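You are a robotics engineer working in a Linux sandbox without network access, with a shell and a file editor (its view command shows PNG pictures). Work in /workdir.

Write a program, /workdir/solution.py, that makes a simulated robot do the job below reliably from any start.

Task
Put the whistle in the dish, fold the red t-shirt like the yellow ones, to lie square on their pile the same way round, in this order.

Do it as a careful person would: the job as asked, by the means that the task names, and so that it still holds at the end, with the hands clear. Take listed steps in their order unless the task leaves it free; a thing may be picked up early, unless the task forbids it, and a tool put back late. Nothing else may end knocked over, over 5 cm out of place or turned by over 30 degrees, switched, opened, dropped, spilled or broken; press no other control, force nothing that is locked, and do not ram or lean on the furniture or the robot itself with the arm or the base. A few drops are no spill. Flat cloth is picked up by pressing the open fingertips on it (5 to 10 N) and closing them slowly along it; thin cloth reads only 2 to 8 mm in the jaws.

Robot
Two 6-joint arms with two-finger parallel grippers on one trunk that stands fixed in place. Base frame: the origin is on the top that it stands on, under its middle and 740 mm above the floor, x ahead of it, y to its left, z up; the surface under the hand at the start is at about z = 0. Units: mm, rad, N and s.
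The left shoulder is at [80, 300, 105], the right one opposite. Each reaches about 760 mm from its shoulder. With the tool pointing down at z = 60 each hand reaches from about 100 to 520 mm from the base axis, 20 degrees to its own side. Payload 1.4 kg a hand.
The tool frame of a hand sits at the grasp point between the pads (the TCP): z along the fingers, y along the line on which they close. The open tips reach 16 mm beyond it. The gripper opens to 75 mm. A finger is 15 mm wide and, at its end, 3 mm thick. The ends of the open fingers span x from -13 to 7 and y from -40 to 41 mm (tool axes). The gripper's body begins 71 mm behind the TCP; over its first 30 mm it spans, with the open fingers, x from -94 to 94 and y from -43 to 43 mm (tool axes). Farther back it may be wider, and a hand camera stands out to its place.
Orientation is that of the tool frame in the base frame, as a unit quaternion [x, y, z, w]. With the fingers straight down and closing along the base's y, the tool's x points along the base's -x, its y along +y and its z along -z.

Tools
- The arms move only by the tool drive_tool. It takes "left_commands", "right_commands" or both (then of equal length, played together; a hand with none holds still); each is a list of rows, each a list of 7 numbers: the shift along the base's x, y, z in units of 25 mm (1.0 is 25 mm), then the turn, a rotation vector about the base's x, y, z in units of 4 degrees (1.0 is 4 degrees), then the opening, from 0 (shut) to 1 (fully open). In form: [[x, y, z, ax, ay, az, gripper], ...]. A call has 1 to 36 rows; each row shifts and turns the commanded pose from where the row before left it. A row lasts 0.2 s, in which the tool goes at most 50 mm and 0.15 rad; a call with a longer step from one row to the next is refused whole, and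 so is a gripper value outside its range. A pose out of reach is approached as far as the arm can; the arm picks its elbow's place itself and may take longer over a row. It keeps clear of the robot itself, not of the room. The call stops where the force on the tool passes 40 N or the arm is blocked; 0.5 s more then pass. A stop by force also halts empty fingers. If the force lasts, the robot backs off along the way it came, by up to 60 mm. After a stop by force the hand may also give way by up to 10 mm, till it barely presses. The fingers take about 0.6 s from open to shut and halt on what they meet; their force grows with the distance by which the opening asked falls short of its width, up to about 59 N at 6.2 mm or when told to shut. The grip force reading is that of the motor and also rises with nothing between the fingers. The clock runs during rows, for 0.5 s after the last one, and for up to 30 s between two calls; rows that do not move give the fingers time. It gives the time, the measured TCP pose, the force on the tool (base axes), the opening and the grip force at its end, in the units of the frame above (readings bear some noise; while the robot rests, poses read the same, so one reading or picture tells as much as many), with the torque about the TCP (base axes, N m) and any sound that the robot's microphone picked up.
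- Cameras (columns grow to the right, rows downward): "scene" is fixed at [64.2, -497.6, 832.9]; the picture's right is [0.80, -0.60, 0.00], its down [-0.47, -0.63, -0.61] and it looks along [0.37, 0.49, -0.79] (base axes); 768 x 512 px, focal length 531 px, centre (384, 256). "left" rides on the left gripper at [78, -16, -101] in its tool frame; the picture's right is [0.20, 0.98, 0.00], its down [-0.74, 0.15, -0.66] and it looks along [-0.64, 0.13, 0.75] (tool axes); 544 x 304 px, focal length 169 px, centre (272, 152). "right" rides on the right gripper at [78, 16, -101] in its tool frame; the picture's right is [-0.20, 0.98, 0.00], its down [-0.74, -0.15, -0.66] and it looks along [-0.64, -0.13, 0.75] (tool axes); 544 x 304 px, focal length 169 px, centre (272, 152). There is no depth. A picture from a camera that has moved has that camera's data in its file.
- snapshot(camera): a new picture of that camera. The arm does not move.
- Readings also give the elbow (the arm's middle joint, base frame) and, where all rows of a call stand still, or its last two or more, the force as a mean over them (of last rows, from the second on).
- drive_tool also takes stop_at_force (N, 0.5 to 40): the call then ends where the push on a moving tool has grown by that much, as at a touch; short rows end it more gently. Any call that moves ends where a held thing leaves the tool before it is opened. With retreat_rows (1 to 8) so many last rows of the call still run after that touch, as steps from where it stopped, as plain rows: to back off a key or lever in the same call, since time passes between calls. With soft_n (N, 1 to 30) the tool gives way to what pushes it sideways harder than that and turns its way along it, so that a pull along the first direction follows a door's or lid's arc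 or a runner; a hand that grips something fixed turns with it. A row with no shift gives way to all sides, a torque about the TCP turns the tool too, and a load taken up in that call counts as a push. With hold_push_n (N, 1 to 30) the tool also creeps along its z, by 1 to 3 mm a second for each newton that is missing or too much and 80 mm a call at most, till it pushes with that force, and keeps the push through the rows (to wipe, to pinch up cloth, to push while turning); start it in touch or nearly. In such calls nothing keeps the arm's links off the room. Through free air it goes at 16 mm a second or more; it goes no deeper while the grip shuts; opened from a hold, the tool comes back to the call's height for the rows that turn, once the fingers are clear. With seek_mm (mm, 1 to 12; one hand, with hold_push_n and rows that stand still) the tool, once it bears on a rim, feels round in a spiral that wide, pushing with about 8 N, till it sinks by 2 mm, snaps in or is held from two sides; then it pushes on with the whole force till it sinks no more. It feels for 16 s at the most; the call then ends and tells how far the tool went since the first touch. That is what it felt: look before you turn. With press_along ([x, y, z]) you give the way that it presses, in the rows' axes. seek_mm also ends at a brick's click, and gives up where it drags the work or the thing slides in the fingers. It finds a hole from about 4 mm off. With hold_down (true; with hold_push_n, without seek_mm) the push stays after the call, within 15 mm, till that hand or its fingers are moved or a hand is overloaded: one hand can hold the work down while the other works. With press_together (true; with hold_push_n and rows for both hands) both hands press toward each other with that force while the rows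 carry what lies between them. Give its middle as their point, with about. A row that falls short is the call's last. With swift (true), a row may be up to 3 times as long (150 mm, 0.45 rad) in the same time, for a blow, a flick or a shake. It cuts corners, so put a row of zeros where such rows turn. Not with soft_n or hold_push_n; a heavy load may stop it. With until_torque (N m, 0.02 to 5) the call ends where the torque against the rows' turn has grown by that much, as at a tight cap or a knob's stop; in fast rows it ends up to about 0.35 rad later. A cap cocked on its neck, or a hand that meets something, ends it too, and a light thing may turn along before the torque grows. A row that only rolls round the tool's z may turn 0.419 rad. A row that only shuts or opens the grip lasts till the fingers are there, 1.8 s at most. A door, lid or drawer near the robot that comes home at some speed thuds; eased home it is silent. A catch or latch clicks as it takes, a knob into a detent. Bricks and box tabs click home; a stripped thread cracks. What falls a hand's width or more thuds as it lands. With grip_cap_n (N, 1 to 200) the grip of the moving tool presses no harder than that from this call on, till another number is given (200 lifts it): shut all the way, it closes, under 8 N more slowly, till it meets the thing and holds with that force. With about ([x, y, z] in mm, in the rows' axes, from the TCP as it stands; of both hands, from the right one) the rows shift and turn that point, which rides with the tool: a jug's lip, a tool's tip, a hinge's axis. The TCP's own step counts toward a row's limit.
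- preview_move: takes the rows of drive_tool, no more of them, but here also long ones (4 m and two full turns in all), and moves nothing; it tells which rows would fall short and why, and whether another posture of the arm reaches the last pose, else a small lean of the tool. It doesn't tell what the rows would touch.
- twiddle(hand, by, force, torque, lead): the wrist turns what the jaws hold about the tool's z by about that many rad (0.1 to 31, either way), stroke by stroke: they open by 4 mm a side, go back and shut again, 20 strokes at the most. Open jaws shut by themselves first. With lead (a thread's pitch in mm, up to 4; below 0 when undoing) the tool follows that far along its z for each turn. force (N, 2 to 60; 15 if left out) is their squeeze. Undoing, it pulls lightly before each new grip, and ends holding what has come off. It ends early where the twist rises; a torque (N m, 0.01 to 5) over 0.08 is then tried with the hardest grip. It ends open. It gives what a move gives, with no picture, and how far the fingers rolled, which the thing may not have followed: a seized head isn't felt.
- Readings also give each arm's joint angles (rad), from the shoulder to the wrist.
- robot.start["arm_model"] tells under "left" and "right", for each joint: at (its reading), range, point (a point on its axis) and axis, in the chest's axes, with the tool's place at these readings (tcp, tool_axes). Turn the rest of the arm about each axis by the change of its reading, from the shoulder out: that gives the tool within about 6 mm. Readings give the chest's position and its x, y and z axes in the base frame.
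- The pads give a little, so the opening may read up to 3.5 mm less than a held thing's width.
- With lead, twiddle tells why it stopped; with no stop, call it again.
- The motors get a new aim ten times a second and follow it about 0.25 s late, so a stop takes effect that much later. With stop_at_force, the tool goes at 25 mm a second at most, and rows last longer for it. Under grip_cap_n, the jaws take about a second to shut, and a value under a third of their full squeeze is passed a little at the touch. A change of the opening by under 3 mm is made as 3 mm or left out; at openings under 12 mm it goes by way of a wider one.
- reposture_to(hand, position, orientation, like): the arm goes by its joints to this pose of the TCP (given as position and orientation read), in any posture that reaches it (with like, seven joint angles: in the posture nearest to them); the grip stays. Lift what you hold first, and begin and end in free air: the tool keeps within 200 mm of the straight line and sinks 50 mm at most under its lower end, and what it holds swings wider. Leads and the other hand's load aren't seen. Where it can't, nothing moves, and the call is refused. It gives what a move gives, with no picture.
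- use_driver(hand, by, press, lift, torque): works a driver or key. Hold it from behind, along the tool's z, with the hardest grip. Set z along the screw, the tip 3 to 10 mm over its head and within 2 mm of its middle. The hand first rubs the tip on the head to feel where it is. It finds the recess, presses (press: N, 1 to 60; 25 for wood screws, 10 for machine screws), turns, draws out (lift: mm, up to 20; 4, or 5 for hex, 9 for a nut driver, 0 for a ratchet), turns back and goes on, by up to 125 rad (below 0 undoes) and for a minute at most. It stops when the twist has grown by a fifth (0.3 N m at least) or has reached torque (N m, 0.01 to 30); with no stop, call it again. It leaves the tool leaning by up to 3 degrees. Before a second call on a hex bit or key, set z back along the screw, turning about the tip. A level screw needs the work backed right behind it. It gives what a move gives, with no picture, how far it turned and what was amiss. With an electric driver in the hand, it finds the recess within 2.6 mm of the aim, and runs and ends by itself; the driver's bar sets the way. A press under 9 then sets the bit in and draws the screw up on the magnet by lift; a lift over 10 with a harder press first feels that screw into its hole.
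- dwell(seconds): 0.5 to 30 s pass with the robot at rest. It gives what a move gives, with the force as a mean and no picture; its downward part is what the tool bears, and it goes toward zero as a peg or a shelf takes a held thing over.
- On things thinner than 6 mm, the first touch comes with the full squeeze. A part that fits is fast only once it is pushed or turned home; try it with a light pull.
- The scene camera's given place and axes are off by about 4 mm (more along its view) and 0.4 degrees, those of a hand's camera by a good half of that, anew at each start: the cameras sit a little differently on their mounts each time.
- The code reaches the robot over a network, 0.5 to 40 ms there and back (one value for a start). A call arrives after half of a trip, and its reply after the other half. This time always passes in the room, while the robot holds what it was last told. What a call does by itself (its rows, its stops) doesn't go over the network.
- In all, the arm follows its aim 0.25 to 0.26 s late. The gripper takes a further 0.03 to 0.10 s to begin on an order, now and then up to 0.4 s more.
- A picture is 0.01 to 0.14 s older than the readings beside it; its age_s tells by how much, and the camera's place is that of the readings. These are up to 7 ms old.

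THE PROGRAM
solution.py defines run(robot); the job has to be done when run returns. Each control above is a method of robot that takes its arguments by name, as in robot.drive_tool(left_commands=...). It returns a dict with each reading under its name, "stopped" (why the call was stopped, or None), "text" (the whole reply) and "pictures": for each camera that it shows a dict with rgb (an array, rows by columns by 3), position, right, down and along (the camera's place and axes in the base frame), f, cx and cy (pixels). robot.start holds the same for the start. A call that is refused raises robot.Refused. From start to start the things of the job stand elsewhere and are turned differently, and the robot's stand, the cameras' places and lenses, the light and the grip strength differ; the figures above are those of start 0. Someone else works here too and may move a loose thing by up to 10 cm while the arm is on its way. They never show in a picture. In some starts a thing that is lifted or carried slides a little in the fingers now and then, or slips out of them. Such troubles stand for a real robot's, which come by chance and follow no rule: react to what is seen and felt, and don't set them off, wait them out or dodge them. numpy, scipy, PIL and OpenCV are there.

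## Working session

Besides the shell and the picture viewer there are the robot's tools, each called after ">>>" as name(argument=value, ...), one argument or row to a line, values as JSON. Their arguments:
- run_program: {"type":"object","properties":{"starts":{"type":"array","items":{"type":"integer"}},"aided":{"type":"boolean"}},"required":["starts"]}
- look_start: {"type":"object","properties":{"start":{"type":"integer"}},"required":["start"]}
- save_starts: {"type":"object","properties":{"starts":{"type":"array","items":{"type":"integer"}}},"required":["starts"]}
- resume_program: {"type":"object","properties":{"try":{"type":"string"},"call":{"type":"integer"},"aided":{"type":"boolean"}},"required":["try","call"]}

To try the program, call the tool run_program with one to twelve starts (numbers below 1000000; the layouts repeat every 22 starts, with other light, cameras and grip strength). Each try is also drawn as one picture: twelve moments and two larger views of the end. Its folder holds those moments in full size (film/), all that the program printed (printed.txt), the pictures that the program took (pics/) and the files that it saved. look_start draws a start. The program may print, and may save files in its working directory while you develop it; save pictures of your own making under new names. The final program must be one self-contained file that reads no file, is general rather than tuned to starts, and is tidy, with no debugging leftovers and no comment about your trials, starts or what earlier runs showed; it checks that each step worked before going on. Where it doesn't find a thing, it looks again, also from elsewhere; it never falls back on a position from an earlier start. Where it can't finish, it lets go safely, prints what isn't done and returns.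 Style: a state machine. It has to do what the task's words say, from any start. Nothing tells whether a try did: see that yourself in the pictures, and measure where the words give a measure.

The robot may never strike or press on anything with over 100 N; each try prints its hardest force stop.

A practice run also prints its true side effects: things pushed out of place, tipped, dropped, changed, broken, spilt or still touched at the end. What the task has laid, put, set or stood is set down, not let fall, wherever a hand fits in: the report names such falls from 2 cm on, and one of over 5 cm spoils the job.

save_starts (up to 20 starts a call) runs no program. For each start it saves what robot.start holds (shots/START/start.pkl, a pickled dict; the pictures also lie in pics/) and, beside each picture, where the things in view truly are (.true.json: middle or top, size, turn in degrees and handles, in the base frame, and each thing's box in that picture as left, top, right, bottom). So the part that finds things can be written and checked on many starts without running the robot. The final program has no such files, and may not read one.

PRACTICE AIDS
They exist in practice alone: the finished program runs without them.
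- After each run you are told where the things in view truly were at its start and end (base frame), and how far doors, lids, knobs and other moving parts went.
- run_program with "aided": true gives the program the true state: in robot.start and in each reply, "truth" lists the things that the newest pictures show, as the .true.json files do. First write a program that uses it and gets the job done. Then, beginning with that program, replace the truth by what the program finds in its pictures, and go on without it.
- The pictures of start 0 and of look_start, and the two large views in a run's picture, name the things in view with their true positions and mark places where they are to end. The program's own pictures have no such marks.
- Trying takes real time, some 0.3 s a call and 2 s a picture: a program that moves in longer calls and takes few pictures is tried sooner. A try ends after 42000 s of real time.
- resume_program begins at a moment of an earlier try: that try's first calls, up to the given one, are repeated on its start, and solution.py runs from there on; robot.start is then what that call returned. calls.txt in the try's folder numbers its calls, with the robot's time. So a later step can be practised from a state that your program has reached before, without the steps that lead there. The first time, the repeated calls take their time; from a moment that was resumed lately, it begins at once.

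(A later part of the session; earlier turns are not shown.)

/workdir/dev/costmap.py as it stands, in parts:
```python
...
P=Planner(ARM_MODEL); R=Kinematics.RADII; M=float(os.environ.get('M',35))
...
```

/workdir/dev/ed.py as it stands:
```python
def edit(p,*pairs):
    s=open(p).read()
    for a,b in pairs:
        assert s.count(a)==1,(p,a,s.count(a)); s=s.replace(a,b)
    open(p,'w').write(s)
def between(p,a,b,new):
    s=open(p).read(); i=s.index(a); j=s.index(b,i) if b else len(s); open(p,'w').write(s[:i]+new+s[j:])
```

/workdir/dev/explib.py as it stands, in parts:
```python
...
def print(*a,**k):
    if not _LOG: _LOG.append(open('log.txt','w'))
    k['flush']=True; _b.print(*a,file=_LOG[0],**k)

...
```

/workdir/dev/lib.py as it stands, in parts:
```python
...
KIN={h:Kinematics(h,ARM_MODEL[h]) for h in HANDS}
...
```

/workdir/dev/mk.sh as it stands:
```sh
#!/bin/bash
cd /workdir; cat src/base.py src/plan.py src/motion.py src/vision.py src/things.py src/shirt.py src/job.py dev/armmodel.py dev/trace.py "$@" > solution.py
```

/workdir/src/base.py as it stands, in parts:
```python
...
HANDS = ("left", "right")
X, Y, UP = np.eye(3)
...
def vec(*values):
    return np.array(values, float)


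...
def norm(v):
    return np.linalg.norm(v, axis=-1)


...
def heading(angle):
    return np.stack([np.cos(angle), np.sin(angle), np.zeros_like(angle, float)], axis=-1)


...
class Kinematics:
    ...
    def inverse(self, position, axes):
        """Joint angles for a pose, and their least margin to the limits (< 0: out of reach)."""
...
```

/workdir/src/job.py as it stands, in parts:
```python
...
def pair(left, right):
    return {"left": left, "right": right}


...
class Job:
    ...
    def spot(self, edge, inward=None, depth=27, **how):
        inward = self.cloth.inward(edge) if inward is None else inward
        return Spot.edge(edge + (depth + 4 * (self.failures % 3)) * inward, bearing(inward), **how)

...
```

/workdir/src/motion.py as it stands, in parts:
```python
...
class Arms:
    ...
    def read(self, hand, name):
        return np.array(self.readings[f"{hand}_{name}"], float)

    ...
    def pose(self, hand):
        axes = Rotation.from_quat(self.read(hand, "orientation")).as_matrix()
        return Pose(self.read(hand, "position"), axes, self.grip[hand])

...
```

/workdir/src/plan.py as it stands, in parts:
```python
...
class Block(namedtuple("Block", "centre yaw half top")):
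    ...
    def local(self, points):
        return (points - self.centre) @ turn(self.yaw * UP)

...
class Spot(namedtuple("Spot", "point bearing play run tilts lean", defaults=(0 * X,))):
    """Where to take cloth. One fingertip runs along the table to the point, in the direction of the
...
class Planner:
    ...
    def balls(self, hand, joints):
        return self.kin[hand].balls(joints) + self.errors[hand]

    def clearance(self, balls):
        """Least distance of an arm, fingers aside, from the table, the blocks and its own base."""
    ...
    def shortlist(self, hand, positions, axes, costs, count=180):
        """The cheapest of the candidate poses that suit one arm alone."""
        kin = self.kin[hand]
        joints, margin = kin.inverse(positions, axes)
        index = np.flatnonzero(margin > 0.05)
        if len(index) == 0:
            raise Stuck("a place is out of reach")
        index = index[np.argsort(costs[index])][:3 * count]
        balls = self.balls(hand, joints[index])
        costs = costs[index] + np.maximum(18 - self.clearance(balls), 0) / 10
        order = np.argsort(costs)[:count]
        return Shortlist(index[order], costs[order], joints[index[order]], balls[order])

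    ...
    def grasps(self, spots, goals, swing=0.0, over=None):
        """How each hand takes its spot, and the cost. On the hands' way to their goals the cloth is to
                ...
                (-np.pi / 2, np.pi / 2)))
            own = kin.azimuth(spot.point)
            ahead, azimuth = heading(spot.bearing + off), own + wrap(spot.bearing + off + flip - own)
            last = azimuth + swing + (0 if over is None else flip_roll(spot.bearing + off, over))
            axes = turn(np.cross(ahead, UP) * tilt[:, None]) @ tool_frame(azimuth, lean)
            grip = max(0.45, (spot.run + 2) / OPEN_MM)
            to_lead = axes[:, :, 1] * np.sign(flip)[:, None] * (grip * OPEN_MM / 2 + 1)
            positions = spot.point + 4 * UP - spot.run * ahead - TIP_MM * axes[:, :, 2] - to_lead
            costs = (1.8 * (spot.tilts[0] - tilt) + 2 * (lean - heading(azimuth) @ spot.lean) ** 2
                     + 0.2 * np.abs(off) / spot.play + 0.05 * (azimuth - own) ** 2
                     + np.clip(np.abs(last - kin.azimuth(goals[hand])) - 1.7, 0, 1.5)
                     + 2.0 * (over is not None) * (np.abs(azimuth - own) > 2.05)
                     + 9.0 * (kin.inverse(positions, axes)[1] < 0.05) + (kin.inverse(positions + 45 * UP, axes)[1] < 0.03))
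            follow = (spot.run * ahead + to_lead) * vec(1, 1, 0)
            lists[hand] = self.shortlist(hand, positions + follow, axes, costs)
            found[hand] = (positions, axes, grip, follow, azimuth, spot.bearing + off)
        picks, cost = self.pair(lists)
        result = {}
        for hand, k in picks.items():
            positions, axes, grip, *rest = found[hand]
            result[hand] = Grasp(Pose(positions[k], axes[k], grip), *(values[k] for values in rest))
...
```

```bash
cd /workdir; cat dev/mock.py; cat dev/res.py
```

```text
"""Kinematics-only stand-in for the robot with a flat picture world, to catch errors before a slow run."""
import pickle, json, sys, numpy as np, importlib.util, os, cv2, glob, time
from scipy.spatial.transform import Rotation
sys.path[:0]=['/workdir/src','/workdir/dev']
from base import Kinematics, vec, gap
from armmodel import ARM_MODEL
from util import load_pic
KIN={h:Kinematics(h,ARM_MODEL[h]) for h in ('left','right')}
CAM={'left':(vec(78,-16,-100.3),vec(.203,.979,0),vec(-.643,.133,.754)),'right':(vec(77.7,14.8,-100.5),vec(-.203,.979,0),vec(-.643,-.133,.754))}
def H(c,z): 
    K=np.array([[c['f'],0,c['cx']-.5],[0,c['f'],c['cy']-.5],[0,0,1]]); R=np.array([c['right'],c['down'],c['along']])
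    return K@R@np.array([[1,0,0],[0,1,0],[0,0,z]]-np.outer(c['position'],[0,0,1]))
rng=np.random.default_rng(0); g=cv2.GaussianBlur(rng.normal(0,1,(700,400)),(0,0),2.5); TEX=np.uint8(np.dstack([125+g/g.std()*5]*3)); FRONT=float(os.environ.get('FRONT',570))
TEX[:,int((FRONT+100)/2):]=(170,120,80); TM=np.array([[2,0,-100],[0,2,-850],[0,0,1.]])
RED,WHITE,YEL=(170,55,45),(215,205,195),(190,150,40)
def rect(x,y,a,b,yaw=0): 
    c,s=np.cos(yaw),np.sin(yaw); return np.array([(a,b),(-a,b),(-a,-b),(a,-b)])/2@np.array([[c,s],[-s,c]])+(x,y)
def render(c,things,size):
    im=cv2.warpPerspective(TEX,H(c,0)@TM,size,borderValue=(150,100,70))
    for poly,z,col in things:
        uv=H(c,z)@np.c_[poly,np.ones(len(poly))].T
        if uv[2].min()>5: cv2.fillPoly(im,[np.int32((uv[:2]/uv[2]).T*16)],col,cv2.LINE_AA,4)
        else:
            m=np.zeros((700,400),np.uint8); cv2.fillPoly(m,[np.int32((poly-(-100,-850))/2)],255); m=cv2.warpPerspective(m,H(c,z)@TM,size); im[m>127]=col
    return im
PX,PY=eval(os.environ.get('PILE','285,209'))
class Refused(Exception): pass
class Mock:
    Refused=Refused
    def __init__(s,m):
        s.start=pickle.load(open(f'/workdir/shots/4/start.pkl','rb')); s.start['truth']=None; s.start['time']=10.*int(os.environ.get('STEP',0))
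        s.r={k:v for k,v in s.start.items()}; s.pre={}; s.k=int(os.environ.get('STEP',0)); s.held=False; s.cam=load_pic('/workdir/shots/0/pics/000_scene.png')
        y=min(PY-88-45,60)-30; yf=min(y,-25)
        S=lambda sh,x,y:(sh.corners[:,:2]+(x,y),5,RED); pr=lambda x,y,z=5:(rect(x,y,70,70),z,WHITE)
        heap=[(rect(390,-380,170,170,.5),5,RED)]
        s.seq=[heap,heap,[(rect(330,y-400,120,330,.1),5,RED)],[(np.array([(330,y),(270,y-200),(330,y-470),(390,y-200)])-(0,110),5,RED)],[S(m.HEM_RIGHT,130,y-470)],[S(m.BY_SLEEVES,130,y-225),pr(220,y-225)],
               [S(m.HEM_LEFT,130,y+15)],[S(m.SIDEWAYS,245,y+20)],[S(m.SIDEWAYS,245,y+20),pr(245,y-250)],[(np.maximum(m.SIDEWAYS.corners[:,:2],(-92,-999))+(245,yf+24),5,RED)],
               [(rect(240,yf+24-215,164,425,-.06),5,RED)],[(rect(240,min(PY-88-38,35)-108,178,222,-.06),5,RED)],[(rect(PX,PY,222,185),58,RED),pr(PX+40,PY,58)]]
    def drive_tool(s,left_commands=None,right_commands=None,swift=False,**kw):
        r=dict(s.r); QS={h:[KIN[h].from_readings(r[h+'_joint angles'])] for h in KIN}; s.n=getattr(s,'n',0)+1
        if left_commands and right_commands: assert len(left_commands)==len(right_commands)
        for h,rows in (('left',left_commands),('right',right_commands)):
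            if not rows: continue
            assert 1<=len(rows)<=36
            p=np.array(r[h+'_position'],float); R=Rotation.from_quat(r[h+'_orientation'])
            p[2]-=s.pre.pop(h,0)
            if kw.get('hold_push_n'): s.pre[h]=12 if kw['hold_push_n']>4 else 6
            for row in rows:
                d=np.array(row[:3])*25; rv=np.radians(np.array(row[3:6])*4); f=3 if swift else 1
                assert np.linalg.norm(d)<=50*f and np.linalg.norm(rv)<=.15*f and 0<=row[6]<=1,(d,rv)
                p=p+d; R=Rotation.from_rotvec(rv)*R
                q,mg=KIN[h].inverse(p,R.as_matrix())
                QS[h].append(q)
                if mg<0 and (q[2]<.45 or np.delete(np.minimum(q-KIN[h].low,KIN[h].high-q),2).min()<0): print('MOCK unreachable',h,p.round(),q.round(2))
            q=q.copy(); q[[0,4,5]]*=KIN[h].sign; q[4]+=np.pi/2; r[h+'_joint angles']=list(np.insert(q,2,0))
            r[h+'_position']=list(map(float,p.round(1))); r[h+'_orientation']=list(map(float,R.as_quat())); r[h+'_gripper_width']=max(17 if s.k==0 else 4,75*row[6]); r[h+'_grip_force']=15 if row[6]==0 else 0
        BL={h:KIN[h].balls(np.array(QS[h])) for h in KIN}; RR=Kinematics.RADII; G=gap(BL['left'],RR,BL['right'],RR)
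        C=min((np.linalg.norm(np.maximum(np.abs(b[:,3:-2]-(PX,PY,0))-(114,94,50),0),axis=-1)-RR[3:-2]).min() for b in BL.values())
        S=min(gap(b[:,13:],RR[13:],b[:,:6],RR[:6]).min() for b in BL.values())
        if G.min()<22 or C<10 or S<12: print(f'MOCK step {s.k} call {s.n}: arms {G.min():.0f} (row {G.argmin()}/{len(G)-1}) pile {C:.0f} self {S:.0f}')
        held=r['left_grip_force']+r['right_grip_force']>5
        if s.held and not held: s.k=min(s.k+1,len(s.seq)-1)
        s.held=held
        r['time']=round(r['time']+.5+.2*len(rows or left_commands),1); r['pictures']={}
        r['stopped']=None; r['text']=''; s.r=r
        return s.r
    def snapshot(s,camera):
        s.n=getattr(s,'n',0)+1
        things=[(rect(PX,PY,270,220),8,(200,150,100))]+[(rect(PX,PY,216,178),z,YEL) for z in (14,30,46)]+[(rect(PX+50,PY,60,90),46,WHITE),(rect(506,265,100,70),16,(210,210,210)),
                (rect(506,265,51,19) if s.k else rect(488,130,51,19,1),11,(230,110,40))]+s.seq[12 if s.k==11 and s.held and s.r['left_position'][1]>PY else s.k]
        if camera=='scene': c=dict(s.cam); c['rgb']=render(c,things,(768,512))
        else:
            p=np.array(s.r[camera+'_position']); R=Rotation.from_quat(s.r[camera+'_orientation']).as_matrix(); o,r,a=CAM[camera]
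            c=dict(position=p+R@o,right=R@r,down=R@np.cross(a,r),along=R@a,f=169,cx=272,cy=152); c['rgb']=render(c,things,(544,304))
        return {'stopped':None,'pictures':{camera:c}}
    def dwell(s,seconds): return s.r
    def preview_move(s,**k): return {'text':'ok'}
if __name__=='__main__':
    spec=importlib.util.spec_from_file_location('sol','/workdir/solution.py'); m=importlib.util.module_from_spec(spec); spec.loader.exec_module(m)
    os.makedirs('/tmp/mock',exist_ok=True); os.chdir('/tmp/mock')
    m.run(Mock(m))
def run(robot):
    job=Job(Traced(robot))
    if job.robot.start['time']>5:
        with contextlib.suppress(Stuck): job.survey()
        if 'PILE' in SET: job.pile=Block(vec(*SET['PILE'][:2],0),np.radians(SET['PILE'][2]),vec(111,93),50.)
        job.dish=job.search(find_dish,job.free_table(),job.look(1)); job.keep_off()
        job.whistle_done=True; job.history=list(RESUME); job.survey=lambda:'inspect'; job.find_whistle=lambda:'done'
        for s in STOP_AT: setattr(job,s,lambda:'done')
        globals().update(SET)
    job.run()
```

```bash
cd /workdir; cat dev/costmap.py; PYTHONDONTWRITEBYTECODE=1 timeout 500 python3 dev/costmap.py half,87,58,.1 stack,86,60,.17; grep -h "TROUBLE" runs/057_start*/log.txt | cut -c1-170 | sed 's/[0-9]\+/N/g' | sort | uniq -c | sort -rn
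```

```text
exec(open('/workdir/dev/lib.py').read()); exec(open('/workdir/src/job.py').read())
P=Planner(ARM_MODEL); R=Kinematics.RADII; M=float(os.environ.get('M',35))
Planner.crowding=lambda s,a,b:np.maximum(M-gap(a[...,2:,:],R[2:],b[...,2:,:],R[2:]),0)/(M/35*11)
def show(kind,yaw,half,skew):
    print(kind,'yaw',yaw,'half',half,'skew',skew); yaw=np.radians(yaw)
    for x in (220,240,260,280,300):
        line=[]
        for y in (70,35,0,-35,-70,-105):
            side,along=heading(yaw-np.pi/2),heading(yaw); c=vec(x,y,0)
            if kind=='half': spots={h:Spot(c+s*half*side,yaw+np.pi+skew,.25,47.,(.17,.08,0),.25*side*(s<0)) for h,s in pair(1,-1).items()}; later=({h:vec(265+s*60,-150,20) for h,s in pair(1,-1).items()},0,-along)
            else: spots={h:Spot(c+s*half*side,yaw+np.pi+skew,.15,54.,(.28,.2),side*(.45 if s<0 else -.25)) for h,s in pair(1,-1).items()}; later=({h:vec(370,230+s*60,70) for h,s in pair(1,-1).items()},np.pi-yaw,-along)
            g,cost=P.grasps(spots,*later); B=[KIN[h].balls(KIN[h].inverse(*g[h].pose[:2])[0]) for h in HANDS]
            line.append('%4.1f g%3.0f c%3.0f %+.1f %+.1f'%(cost,gap(B[0],R,B[1],R),P.clearance(B[1]),*(g[h].pose.axes[:,2]@side for h in HANDS)))
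        print(x,' | '.join(line))
for a in sys.argv[1:]: k,*v=a.split(','); show(k,*map(float,v))
half yaw 87.0 half 58.0 skew 0.1
220  0.9 g 19 c 24 -0.4 +0.5 |  1.1 g 25 c 34 -0.4 +0.5 |  2.8 g 20 c 16 -0.4 -0.1 |  2.8 g 20 c 16 -0.4 -0.1 |  1.1 g 53 c -1 -0.4 +0.6 |  0.9 g 33 c -1 -0.4 +0.5
240  1.0 g 27 c 41 -0.4 +0.5 |  1.2 g 21 c 44 -0.4 +0.5 |  2.1 g 24 c 19 -0.4 +0.1 |  1.9 g 26 c 19 -0.4 +0.1 |  1.1 g 51 c -0 -0.4 +0.6 |  1.0 g 31 c -1 -0.4 +0.5
260  1.0 g 25 c 44 -0.4 +0.5 |  1.1 g 26 c 40 -0.4 +0.5 |  1.7 g 30 c 21 -0.4 +0.3 |  1.7 g 30 c 21 -0.4 +0.3 |  1.1 g 36 c -1 -0.4 +0.5 |  1.0 g 29 c  3 -0.3 +0.5
280  1.1 g 24 c 42 -0.4 +0.5 |  1.0 g 25 c 29 -0.4 +0.5 |  0.9 g 30 c 18 -0.4 +0.5 |  1.0 g 29 c 18 -0.3 +0.5 |  1.0 g 29 c 18 -0.3 +0.5 |  1.4 g 26 c 24 -0.2 +0.6
300  1.2 g 27 c 44 -0.3 +0.5 |  1.1 g 24 c 25 -0.3 +0.7 |  1.0 g 31 c 35 -0.3 +0.5 |  1.1 g 30 c 25 -0.2 +0.7 |  1.4 g 26 c 24 -0.2 +0.6 |  2.7 g 16 c 25 +0.3 +0.7
stack yaw 86.0 half 60.0 skew 0.17
220  1.2 g 11 c 17 -0.3 +0.6 |  1.3 g 18 c 26 -0.4 +0.5 |  3.6 g 12 c 26 -0.5 +0.0 |  3.1 g 17 c 12 -0.3 -0.0 |  1.4 g 55 c-13 -0.4 +0.7 |  0.3 g 38 c -3 -0.4 +0.6
240  0.8 g 11 c 15 -0.2 +0.7 |  1.6 g 20 c 36 -0.3 +0.5 |  2.4 g 14 c 34 -0.4 +0.1 |  2.3 g 21 c 15 -0.3 +0.1 |  1.3 g 55 c-13 -0.4 +0.7 |  0.3 g 38 c -3 -0.4 +0.6
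260  1.1 g 10 c 24 -0.2 +0.7 |  1.4 g 15 c 40 -0.3 +0.5 |  2.0 g 15 c 16 -0.4 +0.3 |  1.6 g 28 c 15 -0.4 +0.3 |  1.1 g 55 c-12 -0.4 +0.7 |  0.4 g 32 c -3 -0.3 +0.6
280  0.9 g 12 c 26 -0.2 +0.7 |  0.7 g 20 c 29 -0.3 +0.6 |  0.4 g 26 c 17 -0.4 +0.5 |  0.4 g 31 c 16 -0.3 +0.6 |  0.5 g 36 c 10 -0.3 +0.6 |  0.8 g 28 c 11 -0.2 +0.7
300  1.1 g 17 c 26 -0.2 +0.7 |  0.6 g 24 c 26 -0.3 +0.7 |  0.4 g 31 c 26 -0.3 +0.7 |  0.4 g 34 c 31 -0.3 +0.6 |  0.6 g 30 c 26 -0.2 +0.7 |  2.2 g 15 c 26 -0.1 +0.7
      2 TROUBLE a hand is empty @grasp>take>check_hold
      2 TROUBLE a hand fell short of its goal @turn_over>lift>move>play
      2 TROUBLE a hand fell short of its goal @turn_over>grasp>hover>travel>play
      2 TROUBLE a hand does not hold all layers @
      1 TROUBLE the whistle is not in the jaws @
      1 TROUBLE a hand is empty @turn_over>grasp>take>check_hold
      1 TROUBLE a hand is empty @lift>check_hold
      1 TROUBLE a hand fell short of its goal @lift>move>play
      1 TROUBLE a hand fell short of its goal @grasp>take>play
```

```bash
cd /workdir; for d in runs/057_start*; do echo $d; grep -h "^squared\|TROUBLE.*other arm\|^ON PILE" $d/log.txt | sed 's/TROUBLE.*@/   T @/' | cut -c1-90; done
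```

```text
runs/057_start230
squared <285,-271 92d 411x259> [23,57] 0.93
squared <232,-269 88d 425x167> [11.01,4.93] 0.97
squared <232,-269 88d 425x167> [11.01,4.93] 0.97
squared <248,-156 85d 219x183> [13.54,16.22] 0.94
ON PILE <287,94 13d 227x179> <281,116 9d 226x187> 1.06
squared <273,-274 91d 414x258> [17.89,57] 0.93
squared <218,-269 90d 424x164> [11.74,3.83] 0.97
squared <218,-269 90d 424x164> [11.74,3.83] 0.97
squared <223,-160 87d 222x176> [6.80,5.57] 0.95
ON PILE <281,103 16d 233x183> <282,119 11d 227x186> 0.87
runs/057_start231
squared <277,-238 88d 422x255> [15.97,57] 0.92
squared <225,-229 87d 431x159> [3.61,4.21] 0.97
squared <225,-229 87d 431x159> [3.61,4.21] 0.97
squared <235,-78 83d 220x170> [4.99,5.67] 0.95
squared <233,-82 82d 217x171> [5.92,7.16] 0.94
squared <233,-82 82d 218x171> [5.29,7.42] 0.94
squared <283,-228 89d 422x262> [24,57] 0.94
squared <220,-219 88d 431x159> [13.65,5.81] 0.98
squared <220,-219 88d 431x159> [13.65,5.81] 0.98
squared <256,-76 90d 209x164> [12.13,4.18] 0.97
ON PILE <330,213 13d 211x159> <301,217 9d 221x194> 1.15
runs/057_start232
squared <274,-223 90d 407x243> [32,58] 0.93
squared <228,-219 91d 419x158> [14.93,3.48] 0.96
squared <228,-219 91d 419x158> [14.93,3.48] 0.96
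squared <280,-71 96d 225x175> [10.60,2.41] 0.96
ON PILE <282,211 6d 219x187> <288,228 6d 225x193> 1.13
squared <282,-225 92d 405x262> [31,55] 0.93
squared <226,-217 92d 428x165> [12.69,5.62] 0.97
squared <226,-217 92d 428x165> [12.69,5.62] 0.97
squared <260,-71 90d 223x181> [5.29,3.91] 0.95
ON PILE <296,220 4d 208x174> <288,228 5d 225x194> 1.00
runs/057_start233
squared <277,-231 89d 414x255> [20,55] 0.91
squared <234,-224 81d 430x167> [9.69,4.23] 0.97
squared <234,-224 81d 430x167> [9.69,4.23] 0.97
squared <266,-97 87d 226x180> [6.03,5.74] 0.96
ON PILE <309,195 8d 227x191> <319,193 5d 226x189> 0.93
runs/057_start234
squared <282,-231 92d 417x256> [23,55] 0.92
squared <230,-227 89d 432x160> [11.48,8.19] 0.97
squared <230,-227 89d 432x160> [11.48,8.19] 0.97
squared <230,-227 89d 430x162> [12.43,7.51] 0.97
squared <230,-227 89d 430x162> [12.43,7.51] 0.97
squared <245,-104 75d 226x180> [8.98,1.63] 0.95
ON PILE <320,220 -0d 216x176> <308,230 -5d 219x196> 1.09
runs/057_start235
squared <283,-235 87d 414x260> [22,49] 0.94
squared <220,-222 85d 426x157> [14.62,16.61] 0.97
squared <220,-222 85d 426x157> [14.62,16.61] 0.97
squared <241,-69 82d 222x171> [14.11,7.19] 0.95
ON PILE <274,181 -10d 227x184> <285,181 -7d 224x187> 1.15
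squared <269,-221 89d 415x269> [21,50] 0.93
squared <223,-215 85d 424x169> [14.29,3.54] 0.97
squared <223,-215 85d 424x169> [14.29,3.54] 0.97
squared <251,-77 84d 217x184> [8.59,3.58] 0.95
squared <193,-88 70d 165x178> [18.17,8.00] 0.91
runs/057_start236
squared <281,-239 92d 393x269> [52,59] 0.94
squared <225,-222 87d 430x164> [15.15,6.36] 0.95
squared <225,-222 87d 430x164> [15.15,6.36] 0.95
squared <226,-221 86d 431x170> [14.44,4.55] 0.94
squared <226,-221 86d 431x170> [14.44,4.55] 0.94
squared <268,-70 86d 230x185> [13.56,2.50] 0.95
ON PILE <299,252 -1d 239x199> <296,257 -3d 223x190> 1.20
runs/057_start237
squared <281,-226 91d 417x264> [17.73,58] 0.93
squared <219,-222 86d 427x162> [10.85,3.35] 0.97
squared <219,-222 86d 427x162> [10.85,3.35] 0.97
squared <210,-204 86d 426x164> [10.89,2.01] 0.97
squared <210,-204 86d 426x164> [10.89,2.01] 0.97
squared <247,-83 83d 227x169> [9.60,6.28] 0.97
ON PILE <314,190 -12d 235x183> <300,206 -8d 224x189> 0.98
runs/057_start238
squared <274,-224 92d 409x250> [21,64] 0.94
squared <224,-225 87d 422x170> [11.82,4.41] 0.98
squared <224,-225 87d 422x170> [11.82,4.41] 0.98
squared <225,-226 87d 425x170> [9.32,3.44] 0.97
squared <225,-226 87d 425x170> [9.32,3.44] 0.97
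squared <225,-226 87d 425x171> [9.19,3.57] 0.97
squared <225,-226 87d 425x171> [9.19,3.57] 0.97
squared <257,-72 85d 206x179> [8.15,2.29] 0.95
ON PILE <295,240 0d 216x172> <296,249 0d 220x185> 1.29
squared <273,-229 91d 415x252> [18.00,57] 0.93
squared <226,-226 87d 424x160> [12.79,6.00] 0.97
squared <226,-226 87d 424x160> [12.79,6.00] 0.97
squared <258,-73 87d 208x173> [15.33,6.67] 0.95
ON PILE <289,247 -4d 223x182> <296,250 0d 220x182> 1.09
runs/057_start239
squared <280,-228 92d 421x257> [18.68,53] 0.92
squared <221,-221 90d 433x153> [12.06,2.51] 0.97
squared <221,-221 90d 433x153> [12.06,2.51] 0.97
squared <235,-73 90d 231x161> [7.08,4.14] 0.96
squared <239,-79 87d 225x165> [7.87,2.76] 0.96
ON PILE <290,243 -7d 232x178> <289,247 -4d 218x194> 1.00
runs/057_start240
squared <279,-230 91d 411x261> [19.43,57] 0.93
squared <228,-226 88d 427x164> [8.83,12.60] 0.96
squared <228,-226 88d 427x164> [8.83,12.60] 0.96
squared <235,-82 92d 220x192> [14.64,3.65] 0.95
squared <240,-87 93d 223x191> [9.46,3.68] 0.93
ON PILE <323,271 5d 226x172> <311,268 0d 225x188> 1.03
runs/057_start241
squared <279,-232 85d 411x242> [17.03,38] 0.95
squared <228,-221 86d 419x163> [15.33,9.54] 0.97
squared <228,-221 86d 419x163> [15.33,9.54] 0.97
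squared <250,-78 81d 207x184> [6.36,5.46] 0.93
ON PILE <299,285 -3d 219x174> <292,288 0d 222x187> 0.96
```

```bash
cd /workdir; for d in runs/057_start*; do echo -n "$d "; grep -c "would meet" $d/log.txt; done; grep -h -o "would meet [a-z' ]*" runs/057_start*/log.txt | sort | uniq -c; cat > /tmp/cm.py <<'E'
exec(open('/workdir/dev/costmap.py').read())
def det(kind,yaw,half,skew,x,y):
    yaw=np.radians(yaw); side,along=heading(yaw-np.pi/2),heading(yaw); c=vec(x,y,0)
    if kind=='half': spots={h:Spot(c+s*half*side,yaw+np.pi+skew,.25,47.,(.17,.08,0),.25*side*(s<0)) for h,s in pair(1,-1).items()}; later=({h:vec(265+s*60,-150,20) for h,s in pair(1,-1).items()},0,-along)
    else: spots={h:Spot(c+s*half*side,yaw+np.pi+skew,.15,54.,(.28,.2),side*(.45 if s<0 else -.25)) for h,s in pair(1,-1).items()}; later=({h:vec(370,230+s*60,70) for h,s in pair(1,-1).items()},np.pi-yaw,-along)
    g,cost=P.grasps(spots,*later); print(kind,x,y,round(cost,2))
    for h in HANDS:
        for f in (0,1):
            q=KIN[h].inverse(g[h].pose.position+f*g[h].follow,g[h].pose.axes)[0]; B=KIN[h].balls(q)
            D=[B[6:-2,2]-R[6:-2]]+[norm(np.maximum(np.abs(b.local(B[6:-2]))-vec(*b.half,b.top),0))-R[6:-2] for b in P.body]
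            i,j=np.unravel_index(np.argmin(D),np.shape(D))
            print('  ',h,f,'q',q.round(2),'clear %.0f'%P.clearance(B),'block',i,'ball',j+6,B[j+6].round(),'%.0f'%D[i][j],'cam',B[22].round())
for k in (('stack',86,60,.17),('half',87,58,.1)):
    for x,y in ((240,0),(240,-70),(240,-105)): det(*k,x,y)
E
PYTHONDONTWRITEBYTECODE=1 python3 /tmp/cm.py
```

```text
runs/057_start230 2
runs/057_start231 4
runs/057_start232 0
runs/057_start233 0
runs/057_start234 2
runs/057_start235 3
runs/057_start236 3
runs/057_start237 4
runs/057_start238 2
runs/057_start239 1
runs/057_start240 3
runs/057_start241 0
     25 would meet the other arm
      3 would meet the robot's body
stack 240 0 2.39
   left 0 q [-0.54  0.73  1.46  1.21  0.57 -0.63] clear 14 block 0 ball 19 [393.  78.  37.] 14 cam [282.  43. 160.]
   left 1 q [-0.58  0.79  1.34  1.23  0.58 -0.68] clear 14 block 0 ball 19 [399.  52.  37.] 14 cam [288.  17. 160.]
   right 0 q [1.21 0.64 1.39 1.34 0.22 1.27] clear 34 block 2 ball 22 [ 84.  83. 113.] 34 cam [ 84.  83. 113.]
   right 1 q [1.19 0.54 1.55 1.28 0.22 1.25] clear 19 block 2 ball 22 [ 82.  57. 113.] 19 cam [ 82.  57. 113.]
stack 240 -70 1.3
   left 0 q [-0.71  0.84  1.17  1.24  0.49 -0.72] clear 29 block 0 ball 19 [398.  -4.  52.] 29 cam [268. -28. 158.]
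   left 1 q [-0.74  0.93  1.01  1.29  0.49 -0.76] clear 29 block 0 ball 19 [400. -30.  52.] 29 cam [271. -54. 158.]
   right 0 q [1.48 0.09 2.22 0.74 0.72 1.12] clear -13 block 2 ball 22 [ 29. -52.  46.] -13 cam [ 29. -52.  46.]
   right 1 q [ 1.45 -0.01  2.32  0.7   0.71  1.08] clear 11 block 2 ball 22 [ 35. -76.  46.] 11 cam [ 35. -76.  46.]
stack 240 -105 0.26
   left 0 q [-0.76  0.95  0.98  1.3   0.49 -0.78] clear 29 block 0 ball 19 [398. -39.  52.] 29 cam [268. -63. 158.]
   left 1 q [-0.8   1.07  0.74  1.39  0.5  -0.82] clear 29 block 0 ball 19 [400. -65.  52.] 29 cam [271. -89. 158.]
   right 0 q [1.38 0.1  2.16 0.93 0.62 1.17] clear -3 block 2 ball 22 [ 36. -62.  65.] -3 cam [ 36. -62.  65.]
   right 1 q [1.35 0.   2.27 0.9  0.62 1.13] clear 23 block 2 ball 22 [ 40. -88.  65.] 23 cam [ 40. -88.  65.]
half 240 0 2.07
   left 0 q [-0.61  0.7   1.44  1.21  0.37 -0.85] clear 29 block 0 ball 19 [384.  73.  52.] 29 cam [268.   4. 154.]
   left 1 q [-0.64  0.76  1.33  1.25  0.38 -0.89] clear 29 block 0 ball 19 [390.  52.  52.] 29 cam [274. -17. 154.]
   right 0 q [1.19 0.57 1.51 1.2  0.11 0.89] clear 19 block 2 ball 22 [ 84.  36. 126.] 19 cam [ 84.  36. 126.]
   right 1 q [1.15 0.5  1.61 1.16 0.11 0.86] clear 25 block 2 ball 22 [ 90.  15. 126.] 25 cam [ 90.  15. 126.]
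half 240 -70 1.14
   left 0 q [-0.73  0.91  1.06  1.33  0.42 -0.79] clear 29 block 0 ball 19 [395.  -8.  52.] 29 cam [268. -48. 156.]
   left 1 q [-0.76  0.99  0.9   1.4   0.43 -0.83] clear 29 block 0 ball 19 [398. -30.  52.] 29 cam [271. -70. 156.]
   right 0 q [1.46 0.02 2.3  0.65 0.7  1.04] clear -0 block 2 ball 22 [ 31. -65.  45.] -0 cam [ 31. -65.  45.]
   right 1 q [ 1.43 -0.07  2.38  0.62  0.69  0.99] clear 21 block 2 ball 22 [ 38. -86.  45.] 21 cam [ 38. -86.  45.]
half 240 -105 1.0
   left 0 q [-0.78  0.96  0.97  1.32  0.44 -0.94] clear 29 block 0 ball 19 [389. -35.  52.] 29 cam [266. -85. 156.]
   left 1 q [-0.81  1.07  0.75  1.41  0.44 -0.96] clear 29 block 0 ball 19 [394. -57.  52.] 29 cam [ 270. -107.  156.]
   right 0 q [ 1.31 -0.06  2.33  0.76  0.55  1.21] clear -1 block 2 ball 22 [ 44. -64.  64.] -1 cam [ 44. -64.  64.]
   right 1 q [ 1.28 -0.15  2.41  0.75  0.55  1.17] clear 21 block 2 ball 22 [ 45. -86.  64.] 21 cam [ 45. -86.  64.]
```

```bash
cd /workdir; grep -n "^turn\|^stack\|^route\|^      l\|^       l" runs/057_start230/log.txt | sed -n 12,48p | cut -c1-200
```

```text
282:turn [[294,-78,0],[178,-81,-0]] {left:[290,-441,20] right:[167,-435,20]} [40,219,0] 0.93 0.44
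283:      l [289,-49,8] z[-0.40,-0.20,-0.90] y[-0.10,1,-0.20] r [175,-50,8] z[0.60,-0,-0.80] y[-0.20,1,-0.20]
284:      l [299,-103,105] z[-0.30,-0.50,-0.80] y[-0.20,0.90,-0.40] r [175,-100,105] z[0.50,0.20,-0.80] y[-0.20,1,0.10]
285:      l [305,-56,105] z[-0.20,-0.30,-0.90] y[-0.20,1,-0.20] r [184,-53,105] z[0.50,0.50,-0.70] y[0,0.80,0.50]
286:      l [313,-9,105] z[-0.10,-0.20,-1] y[-0.20,1,-0.20] r [193,-6,105] z[0.40,0.70,-0.70] y[0,0.70,0.70]
287:      l [323,38,105] z[-0.10,-0.10,-1] y[-0.10,1,-0] r [201,41,105] z[0.20,0.80,-0.60] y[0.10,0.60,0.80]
288:      l [333,85,105] z[-0.10,-0.10,-1] y[-0.10,1,-0] r [210,87,105] z[0.20,0.80,-0.60] y[0.10,0.60,0.80]
289:      l [342,131,105] z[-0.10,-0.10,-1] y[-0.10,1,-0] r [219,134,105] z[0.20,0.80,-0.60] y[0.10,0.60,0.80]
290:      l [342,131,105] z[-0.10,-0.10,-1] y[-0.10,1,-0] r [219,134,105] z[0,0.80,-0.60] y[0.20,0.60,0.80]
291:      l [341,90,139] z[0,-0.10,-1] y[-0.10,1,-0.10] r [218,94,139] z[0.10,0.80,-0.60] y[0.20,0.50,0.80]
292:      l [339,38,162] z[0.20,-0.10,-1] y[-0,1,-0.10] r [216,42,162] z[0,0.80,-0.50] y[0.40,0.50,0.80]
293:      l [338,-20,170] z[0.30,-0.20,-0.90] y[-0,1,-0.30] r [215,-15,170] z[0.10,0.80,-0.50] y[0.50,0.40,0.80]
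294:      l [337,-78,163] z[0.30,-0.30,-0.90] y[0,0.90,-0.30] r [213,-72,163] z[0.20,0.70,-0.60] y[0.50,0.50,0.70]
295:      l [336,-132,142] z[0.30,-0.40,-0.90] y[0.10,0.90,-0.40] r [212,-125,142] z[0.20,0.70,-0.70] y[0.50,0.50,0.70]
296:      l [334,-175,109] z[0.30,-0.30,-0.90] y[0.10,0.90,-0.30] r [210,-169,109] z[0.20,0.70,-0.70] y[0.50,0.50,0.70]
297:      l [333,-203,67] z[0.30,-0.40,-0.90] y[0.40,0.90,-0.20] r [208,-198,67] z[0.30,0.60,-0.70] y[0.50,0.60,0.70]
298:      l [333,-214,20] z[0.30,-0.40,-0.90] y[0.40,0.90,-0.20] r [208,-210,20] z[0.30,0.50,-0.80] y[0.50,0.60,0.60]
327:route [[319,-87,0],[201,-67,0]] 194 <281,116 9d 226x187> [359,129,73]
340:route [[320,-90,0],[201,-67,0]] 193 <281,116 9d 226x187> [358,129,73]
341:stack 1.57 0
342:      l [316,-57,12] z[-0.40,-0.30,-0.90] y[-0.10,1,-0.30] r [201,-28,10] z[0.70,0,-0.70] y[-0.20,0.90,-0.20]
343:      l [323,-87,55] z[-0.20,-0.40,-0.90] y[-0.10,0.90,-0.40] r [200,-59,59] z[0.60,0.20,-0.70] y[-0.20,1,0.10]
344:      l [322,-105,123] z[-0.20,-0.50,-0.80] y[-0.10,0.80,-0.50] r [198,-80,132] z[0.70,0.40,-0.70] y[-0.20,0.90,0.30]
345:      l [319,-136,192] z[-0.10,-0.70,-0.70] y[-0.10,0.70,-0.70] r [196,-116,204] z[0.70,0.50,-0.60] y[-0.20,0.90,0.50]
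346:      l [315,-192,276] z[0.10,-0.90,-0.50] y[0,0.50,-0.90] r [191,-178,289] z[0.80,0.50,-0.40] y[-0.30,0.80,0.50]
347:      l [294,-109,279] z[0.20,-0.70,-0.70] y[-0.30,0.60,-0.70] r [177,-150,292] z[0.60,0.70,-0.40] y[-0.60,0.80,0.30]
348:      l [261,-32,281] z[0.30,-0.50,-0.80] y[-0.70,0.50,-0.60] r [174,-118,294] z[0.50,0.70,-0.50] y[-0.80,0.60,0.10]
349:      l [218,38,283] z[0.30,-0.50,-0.80] y[-0.70,0.50,-0.50] r [180,-77,297] z[0.40,0.80,-0.50] y[-0.90,0.40,-0.10]
350:      l [172,94,286] z[0.40,-0.60,-0.70] y[-0.60,0.40,-0.70] r [190,-23,299] z[0.20,0.80,-0.50] y[-0.90,0.10,-0.30]
351:      l [154,149,288] z[0.50,-0.60,-0.60] y[-0.80,-0,-0.60] r [171,32,301] z[0.10,0.90,-0.50] y[-1,0,-0.10]
352:      l [153,150,234] z[0.40,-0.50,-0.80] y[-0.90,0.10,-0.50] r [171,32,247] z[-0,0.80,-0.60] y[-1,-0.10,-0]
353:      l [184,157,217] z[0.30,-0.40,-0.90] y[-0.90,0.10,-0.30] r [206,40,229] z[0,0.80,-0.60] y[-1,-0.10,-0.10]
354:      l [215,165,193] z[0.20,-0.30,-0.90] y[-1,-0,-0.20] r [241,48,204] z[0,0.80,-0.60] y[-1,-0.10,-0.10]
355:      l [246,172,166] z[0,-0.30,-1] y[-1,-0.10,0] r [275,56,175] z[-0.10,0.80,-0.60] y[-1,-0.10,-0]
356:      l [278,180,136] z[-0.20,-0.30,-0.90] y[-1,-0.10,0.20] r [310,63,143] z[-0.10,0.70,-0.70] y[-1,0.10,0.20]
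357:      l [310,187,105] z[-0.30,-0.40,-0.90] y[-0.90,-0.20,0.30] r [344,70,109] z[-0,0.60,-0.80] y[-1,0.20,0.20]
358:      l [343,195,73] z[-0.30,-0.50,-0.90] y[-0.90,-0.20,0.40] r [377,78,73] z[-0.10,0.70,-0.70] y[-1,0.20,0.20]
```

```bash
cd /workdir; grep -B3 -A2 "would meet the robot" runs/057_start*/log.txt | cut -c1-330
```

```text
runs/057_start230/log.txt-  aim left [-3,-1,3] [-1,0,1] miss [0,-2,0] 1
runs/057_start230/log.txt-[217] snap 92 right 
runs/057_start230/log.txt-  aim right [0,0,10] [-0,1,-2] miss [5,1,0] 0.30
runs/057_start230/log.txt:[218] w2884 t297.1 | l [324, -54, 44] F[0, 0, 2] w56.6 g0 | r [191, -27, 42] F[-1, 0, 0] w56.2 g0  right hand out of reach, approached as far as the arm can: row 6 (row 6: the arm would meet the robot's body; short by 8.0 mm and 0.0 rad)
runs/057_start230/log.txt-[219] w2968 t300.5 | l [326, -78, 26] F[-2, 4, 4] w6.6 g43 | r [203, -43, 29] F[-1, 1, 6] w6.6 g28 
runs/057_start230/log.txt-route [[320,-90,0],[201,-67,0]] 193 <281,116 9d 226x187> [358,129,73]
--
runs/057_start230/log.txt-  aim left [-2,0,4] [-1,0,1] miss [-0,2,0] 1
runs/057_start230/log.txt-[389] snap 159 right 
runs/057_start230/log.txt-  aim right [-0,0,10] [-0,1,-2] miss [2,3,0] 0.30
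runs/057_start230/log.txt:[390] w5512 t559.3 | l [279, -44, 44] F[0, 0, 1] w48.8 g0 | r [149, -45, 36] F[1, -2, -1] w49.5 g0  right hand out of reach, approached as far as the arm can: row 3 (row 3: the arm would meet the robot's body; short by 4.0 mm and 0.0 rad)
runs/057_start230/log.txt-[391] w5543 t562.2 | l [281, -64, 24] F[-1, 4, 4] w2.0 g59 | r [156, -51, 24] F[-1, 2, 4] w2.0 g59 
runs/057_start230/log.txt-turn [[273,-79,0],[162,-78,-0]] {left:[280,-437,20] right:[162,-436,20]} [33,220,0] 1.01 0.39
--
runs/057_start236/log.txt-  aim left [-0,-0,0] [1,-1,-1] miss [0,-2,0] 1
runs/057_start236/log.txt-[214] snap 87 right 
runs/057_start236/log.txt-  aim right [-1,4,1] [-1,-1,3] miss [0,0,0] 1
runs/057_start236/log.txt:[215] w2992 t317.0 | l [307, -24, 32] F[-2, 2, 1] w51.3 g0 | r [168, -42, 30] F[0, 0, 1] w52.0 g0  right hand out of reach, approached as far as the arm can: row 7 (row 7: the arm would meet the robot's body; short by 8.0 mm and 0.0 rad)
runs/057_start236/log.txt-[216] w3045 t319.9 | l [304, -42, 21] F[-1, 2, 4] w2.7 g59 | r [177, -52, 24] F[-2, 2, 5] w6.8 g7 
runs/057_start236/log.txt-turn [[300,-36,0],[173,-54,-0]] {left:[284,-394,20] right:[150,-384,20]} [53,244,0] 1.99 0.10
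```

```bash
cd /workdir; cat > /tmp/e.py <<'E'
from ed import *
edit('src/plan.py',("""            costs = (1.8 * (spot.tilts[0] - tilt)""","""            joints, margin = kin.inverse(positions, axes)
            costs = (1.8 * (spot.tilts[0] - tilt)"""),
("""                     + 9.0 * (kin.inverse(positions, axes)[1] < 0.05) + (kin.inverse(positions + 45 * UP, axes)[1] < 0.03))""",
"""                     + np.maximum(12 - self.clearance(self.balls(hand, joints)), 0) / 10
                     + 9.0 * (margin < 0.05) + (kin.inverse(positions + 45 * UP, axes)[1] < 0.03))"""))
E
PYTHONPATH=dev python3 /tmp/e.py; sed -i 's/(70,35,0,-35,-70,-105)/(70,35,0,-35,-70,-105,-130)/' dev/costmap.py; M=50 PYTHONDONTWRITEBYTECODE=1 timeout 500 python3 dev/costmap.py half,87,58,.1 stack,86,60,.17
```

```text
half yaw 87.0 half 58.0 skew 0.1
220  1.7 g 27 c 28 -0.4 +0.5 |  1.9 g 29 c 13 -0.3 +0.6 |  3.3 g 20 c 16 -0.4 -0.1 |  3.3 g 20 c 16 -0.4 -0.1 |  2.1 g 52 c  6 -0.4 +0.6 |  1.2 g 49 c 13 -0.4 +0.7 |  1.2 g 44 c 16 -0.4 +0.7
240  1.2 g 35 c 24 -0.4 +0.6 |  1.5 g 39 c 24 -0.4 +0.6 |  2.7 g 24 c 19 -0.4 +0.1 |  2.7 g 26 c 19 -0.4 +0.1 |  2.3 g 49 c  6 -0.4 +0.6 |  1.3 g 47 c 22 -0.4 +0.7 |  2.2 g 25 c 22 -0.2 +0.7
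260  1.4 g 33 c 24 -0.4 +0.6 |  1.6 g 37 c 24 -0.4 +0.6 |  2.5 g 33 c 31 -0.4 +0.4 |  2.4 g 33 c 22 -0.4 +0.4 |  2.2 g 47 c  8 -0.4 +0.6 |  1.4 g 46 c 23 -0.3 +0.7 |  3.2 g  7 c 24 -0.1 +0.7
280  1.5 g 36 c 24 -0.4 +0.6 |  1.3 g 40 c 24 -0.4 +0.6 |  1.4 g 44 c 23 -0.4 +0.6 |  1.4 g 40 c 20 -0.3 +0.6 |  1.4 g 40 c 20 -0.3 +0.6 |  2.2 g 24 c 16 -0.2 +0.7 |  3.4 g 22 c 25 -0.3 +0.7
300  1.6 g 35 c 24 -0.3 +0.6 |  1.3 g 38 c 25 -0.3 +0.6 |  1.2 g 42 c 25 -0.3 +0.7 |  2.0 g 30 c 25 -0.2 +0.7 |  2.2 g 24 c 25 -0.2 +0.7 |  3.2 g  7 c 25 -0.1 +0.7 |  3.9 g  6 c 25 +0.4 +0.7
stack yaw 86.0 half 60.0 skew 0.17
220  2.0 g 11 c 17 -0.3 +0.6 |  2.2 g 18 c 26 -0.4 +0.5 |  4.1 g 12 c 26 -0.5 +0.0 |  3.6 g 17 c 12 -0.3 -0.0 |  3.6 g 17 c 12 -0.3 -0.0 |  1.1 g 58 c 16 -0.5 +0.6 |  0.7 g 52 c 12 -0.4 +0.7
240  1.7 g 11 c 15 -0.2 +0.7 |  2.4 g 24 c 23 -0.3 +0.6 |  3.0 g 14 c 34 -0.4 +0.1 |  2.9 g 21 c 15 -0.3 +0.1 |  2.9 g 21 c 15 -0.3 +0.1 |  0.5 g 56 c 16 -0.4 +0.7 |  0.5 g 46 c 21 -0.3 +0.7
260  1.9 g 10 c 24 -0.2 +0.7 |  2.2 g 15 c 40 -0.3 +0.5 |  2.5 g 10 c 24 -0.4 +0.3 |  2.4 g 28 c 15 -0.4 +0.3 |  2.3 g 28 c 15 -0.4 +0.3 |  0.6 g 52 c 19 -0.3 +0.7 |  1.7 g 27 c 21 -0.2 +0.7
280  1.7 g 12 c 26 -0.2 +0.7 |  1.6 g 20 c 29 -0.3 +0.6 |  1.3 g 37 c 13 -0.3 +0.7 |  1.2 g 40 c 15 -0.3 +0.6 |  1.3 g 41 c 15 -0.3 +0.6 |  1.6 g 30 c 14 -0.2 +0.7 |  2.7 g 15 c 26 -0.2 +0.7
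300  1.9 g 17 c 26 -0.2 +0.7 |  0.9 g 35 c 24 -0.3 +0.7 |  0.6 g 40 c 24 -0.3 +0.7 |  0.5 g 46 c 26 -0.3 +0.7 |  1.5 g 30 c 26 -0.2 +0.7 |  2.7 g 15 c 26 -0.1 +0.7 |  2.9 g 14 c 26 -0.2 +0.7
```

```bash
cd /workdir; for d in runs/057_start*; do awk -v d=${d: -3} '/^STATE/{s=$2} /^turn|^stack/{s=s"+"} /would meet the other/{print d, s, $0}' $d/log.txt; done | sed 's/hand out of reach, approached as far as the arm can//g; s/the arm would meet the other arm; //g' | cut -c1-260
```

```text
231 stack [223] w3166 t330.6 | l [309, 14, 68] F[-1, 1, 0] w56.0 g0 | r [198, 22, 70] F[-1, -3, 0] w56.0 g0  left : row 2 (row 2: short by 9.0 mm and 0.07 rad) right : row 2 (row 2: short by 7.0 mm and 0.052 rad)
231 stack [241] w3269 t354.6 | l [306, 10, 80] F[-2, 1, -1] w59.6 g0 | r [194, 21, 78] F[0, 0, 1] w59.9 g0  left : row 1 (row 1: short by 7.0 mm and 0.07 rad)
231 stack [242] w3271 t356.6 | r [187, 24, 105] F[1, 3, 0] w33.9 g0  right : row 6 (row 6: short by 19.0 mm and 0.052 rad)
231 stack [259] w3295 t376.3 | l [310, 7, 68] F[-1, 1, 1] w63.6 g0 | r [191, 13, 69] F[-1, -1, -1] w63.8 g0  left : row 3 (row 3: short by 4.0 mm and 0.07 rad) right : row 3 (row 3: short by 8.0 mm and 0.052 rad)
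234 fold_in_half [268] w4013 t385.1 | l [260, -39, 56] F[1, 1, 1] w48.6 g0 | r [148, -15, 60] F[0, 0, 0] w48.6 g0  left : row 3 (row 3: short by 9.0 mm and 0.052 rad) right : row 3 (row 3: short by 7.0 mm and 0.07 rad)
234 fold_in_half [288] w4083 t412.0 | l [261, -37, 50] F[-4, 3, 0] w51.9 g0 | r [146, -16, 46] F[0, 1, 2] w51.9 g0  left : row 3 (row 3: short by 4.0 mm and 0.017 rad)
235 fold_in_half+ [164] w2234 t241.9 | l [291, -66, 66] F[-1, 2, -1] w3.0 g51 | r [179, -59, 66] F[0, -1, -1] w4.3 g9  right : row 2 (row 2: short by 12.0 mm and 0.035 rad)
235 stack [192] w2670 t276.2 | l [314, 22, 55] F[-2, 2, 0] w55.8 g0 | r [206, 24, 48] F[-1, -2, 0] w56.4 g0  left : row 2 (row 2: short by 6.0 mm and 0.035 rad)
235 fold_in_half+ [361] w5319 t539.1 | l [304, -58, 65] F[2, -2, 0] w3.3 g51 | r [176, -46, 48] F[1, 0, -1] w3.0 g50  right : row 2 (row 2: short by 30.0 mm and 0.105 rad)
236 fold_in_half [198] w2727 t288.1 | l [292, -18, 47] F[-2, 2, 0] w48.6 g0 | r [179, -19, 49] F[-1, 0, 0] w49.0 g0  left : row 4 (row 4: short by 5.0 mm and 0.052 rad)
236 fold_in_half+ [201] w2813 t293.5 | l [295, -53, 121] F[2, -2, 1] w1.4 g59 | r [179, -68, 123] F[0, -1, -1] w2.0 g60  right : row 1 (row 1: short by 15.0 mm and 0.07 rad)
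237 fold_in_half [167] w2292 t248.9 | l [280, -9, 48] F[-2, 2, 0] w49.0 g0 | r [173, -18, 55] F[0, 0, 1] w48.8 g0  left : row 4 (row 4: short by 7.0 mm and 0.07 rad)
237 fold_in_half+ [169] w2381 t253.9 | l [289, -51, 56] F[4, -6, 0] w2.2 g53 | r [177, -51, 89] F[-2, 5, -2] w2.9 g53  left : row 3 (row 3: short by 14.0 mm and 0.052 rad)
237 fold_in_half+ [170] w2397 t254.7 | l [301, -52, 61] F[5, -10, -2] w2.2 g53 | r [178, -35, 100] F[-6, 8, 1] w2.9 g53  left : row 1 (row 1: short by 4.0 mm and 0.017 rad)
237 fold_in_half+ [171] w2413 t255.6 | r [181, -40, 98] F[-8, 8, 0] w2.9 g53  right : row 2 (row 2: short by 22.0 mm and 0.07 rad)
238 fold_in_half [193] w2550 t273.6 | r [164, -17, 148] F[0, 0, 0] w49.4 g0  right : row 7 (row 7: short by 29.0 mm and 0.14 rad)
238 fold_in_half [203] w2568 t288.2 | r [171, -14, 166] F[-1, -2, -1] w52.5 g0  right : row 7 (row 7: short by 42.0 mm and 0.209 rad)
239 stack [223] w2712 t311.2 | l [304, 17, 61] F[-4, 2, 0] w56.3 g0 | r [180, 13, 66] F[-1, -1, 0] w55.6 g0  left : row 2 (row 2: short by 12.0 mm and 0.035 rad) right : row 2 (row 2: short by 20.0 mm and 0.14 rad)
240 fold_in_half [180] w2518 t271.0 | l [286, -17, 51] F[0, 0, 0] w49.4 g0 | r [165, -9, 49] F[1, 0, 0] w48.5 g0  left : row 4 (row 4: short by 9.0 mm and 0.105 rad)
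240 stack [209] w2974 t309.3 | l [291, 27, 68] F[-1, 0, -1] w55.8 g0 | r [169, 20, 59] F[-1, -2, 1] w55.9 g0  left : row 3 (row 3: short by 11.0 mm and 0.122 rad)
240 stack [227] w3110 t332.8 | l [297, 22, 55] F[-2, 1, 1] w60.0 g0 | r [173, 8, 47] F[-1, -2, 0] w59.7 g0  left : row 2 (row 2: short by 11.0 mm and 0.07 rad)
```

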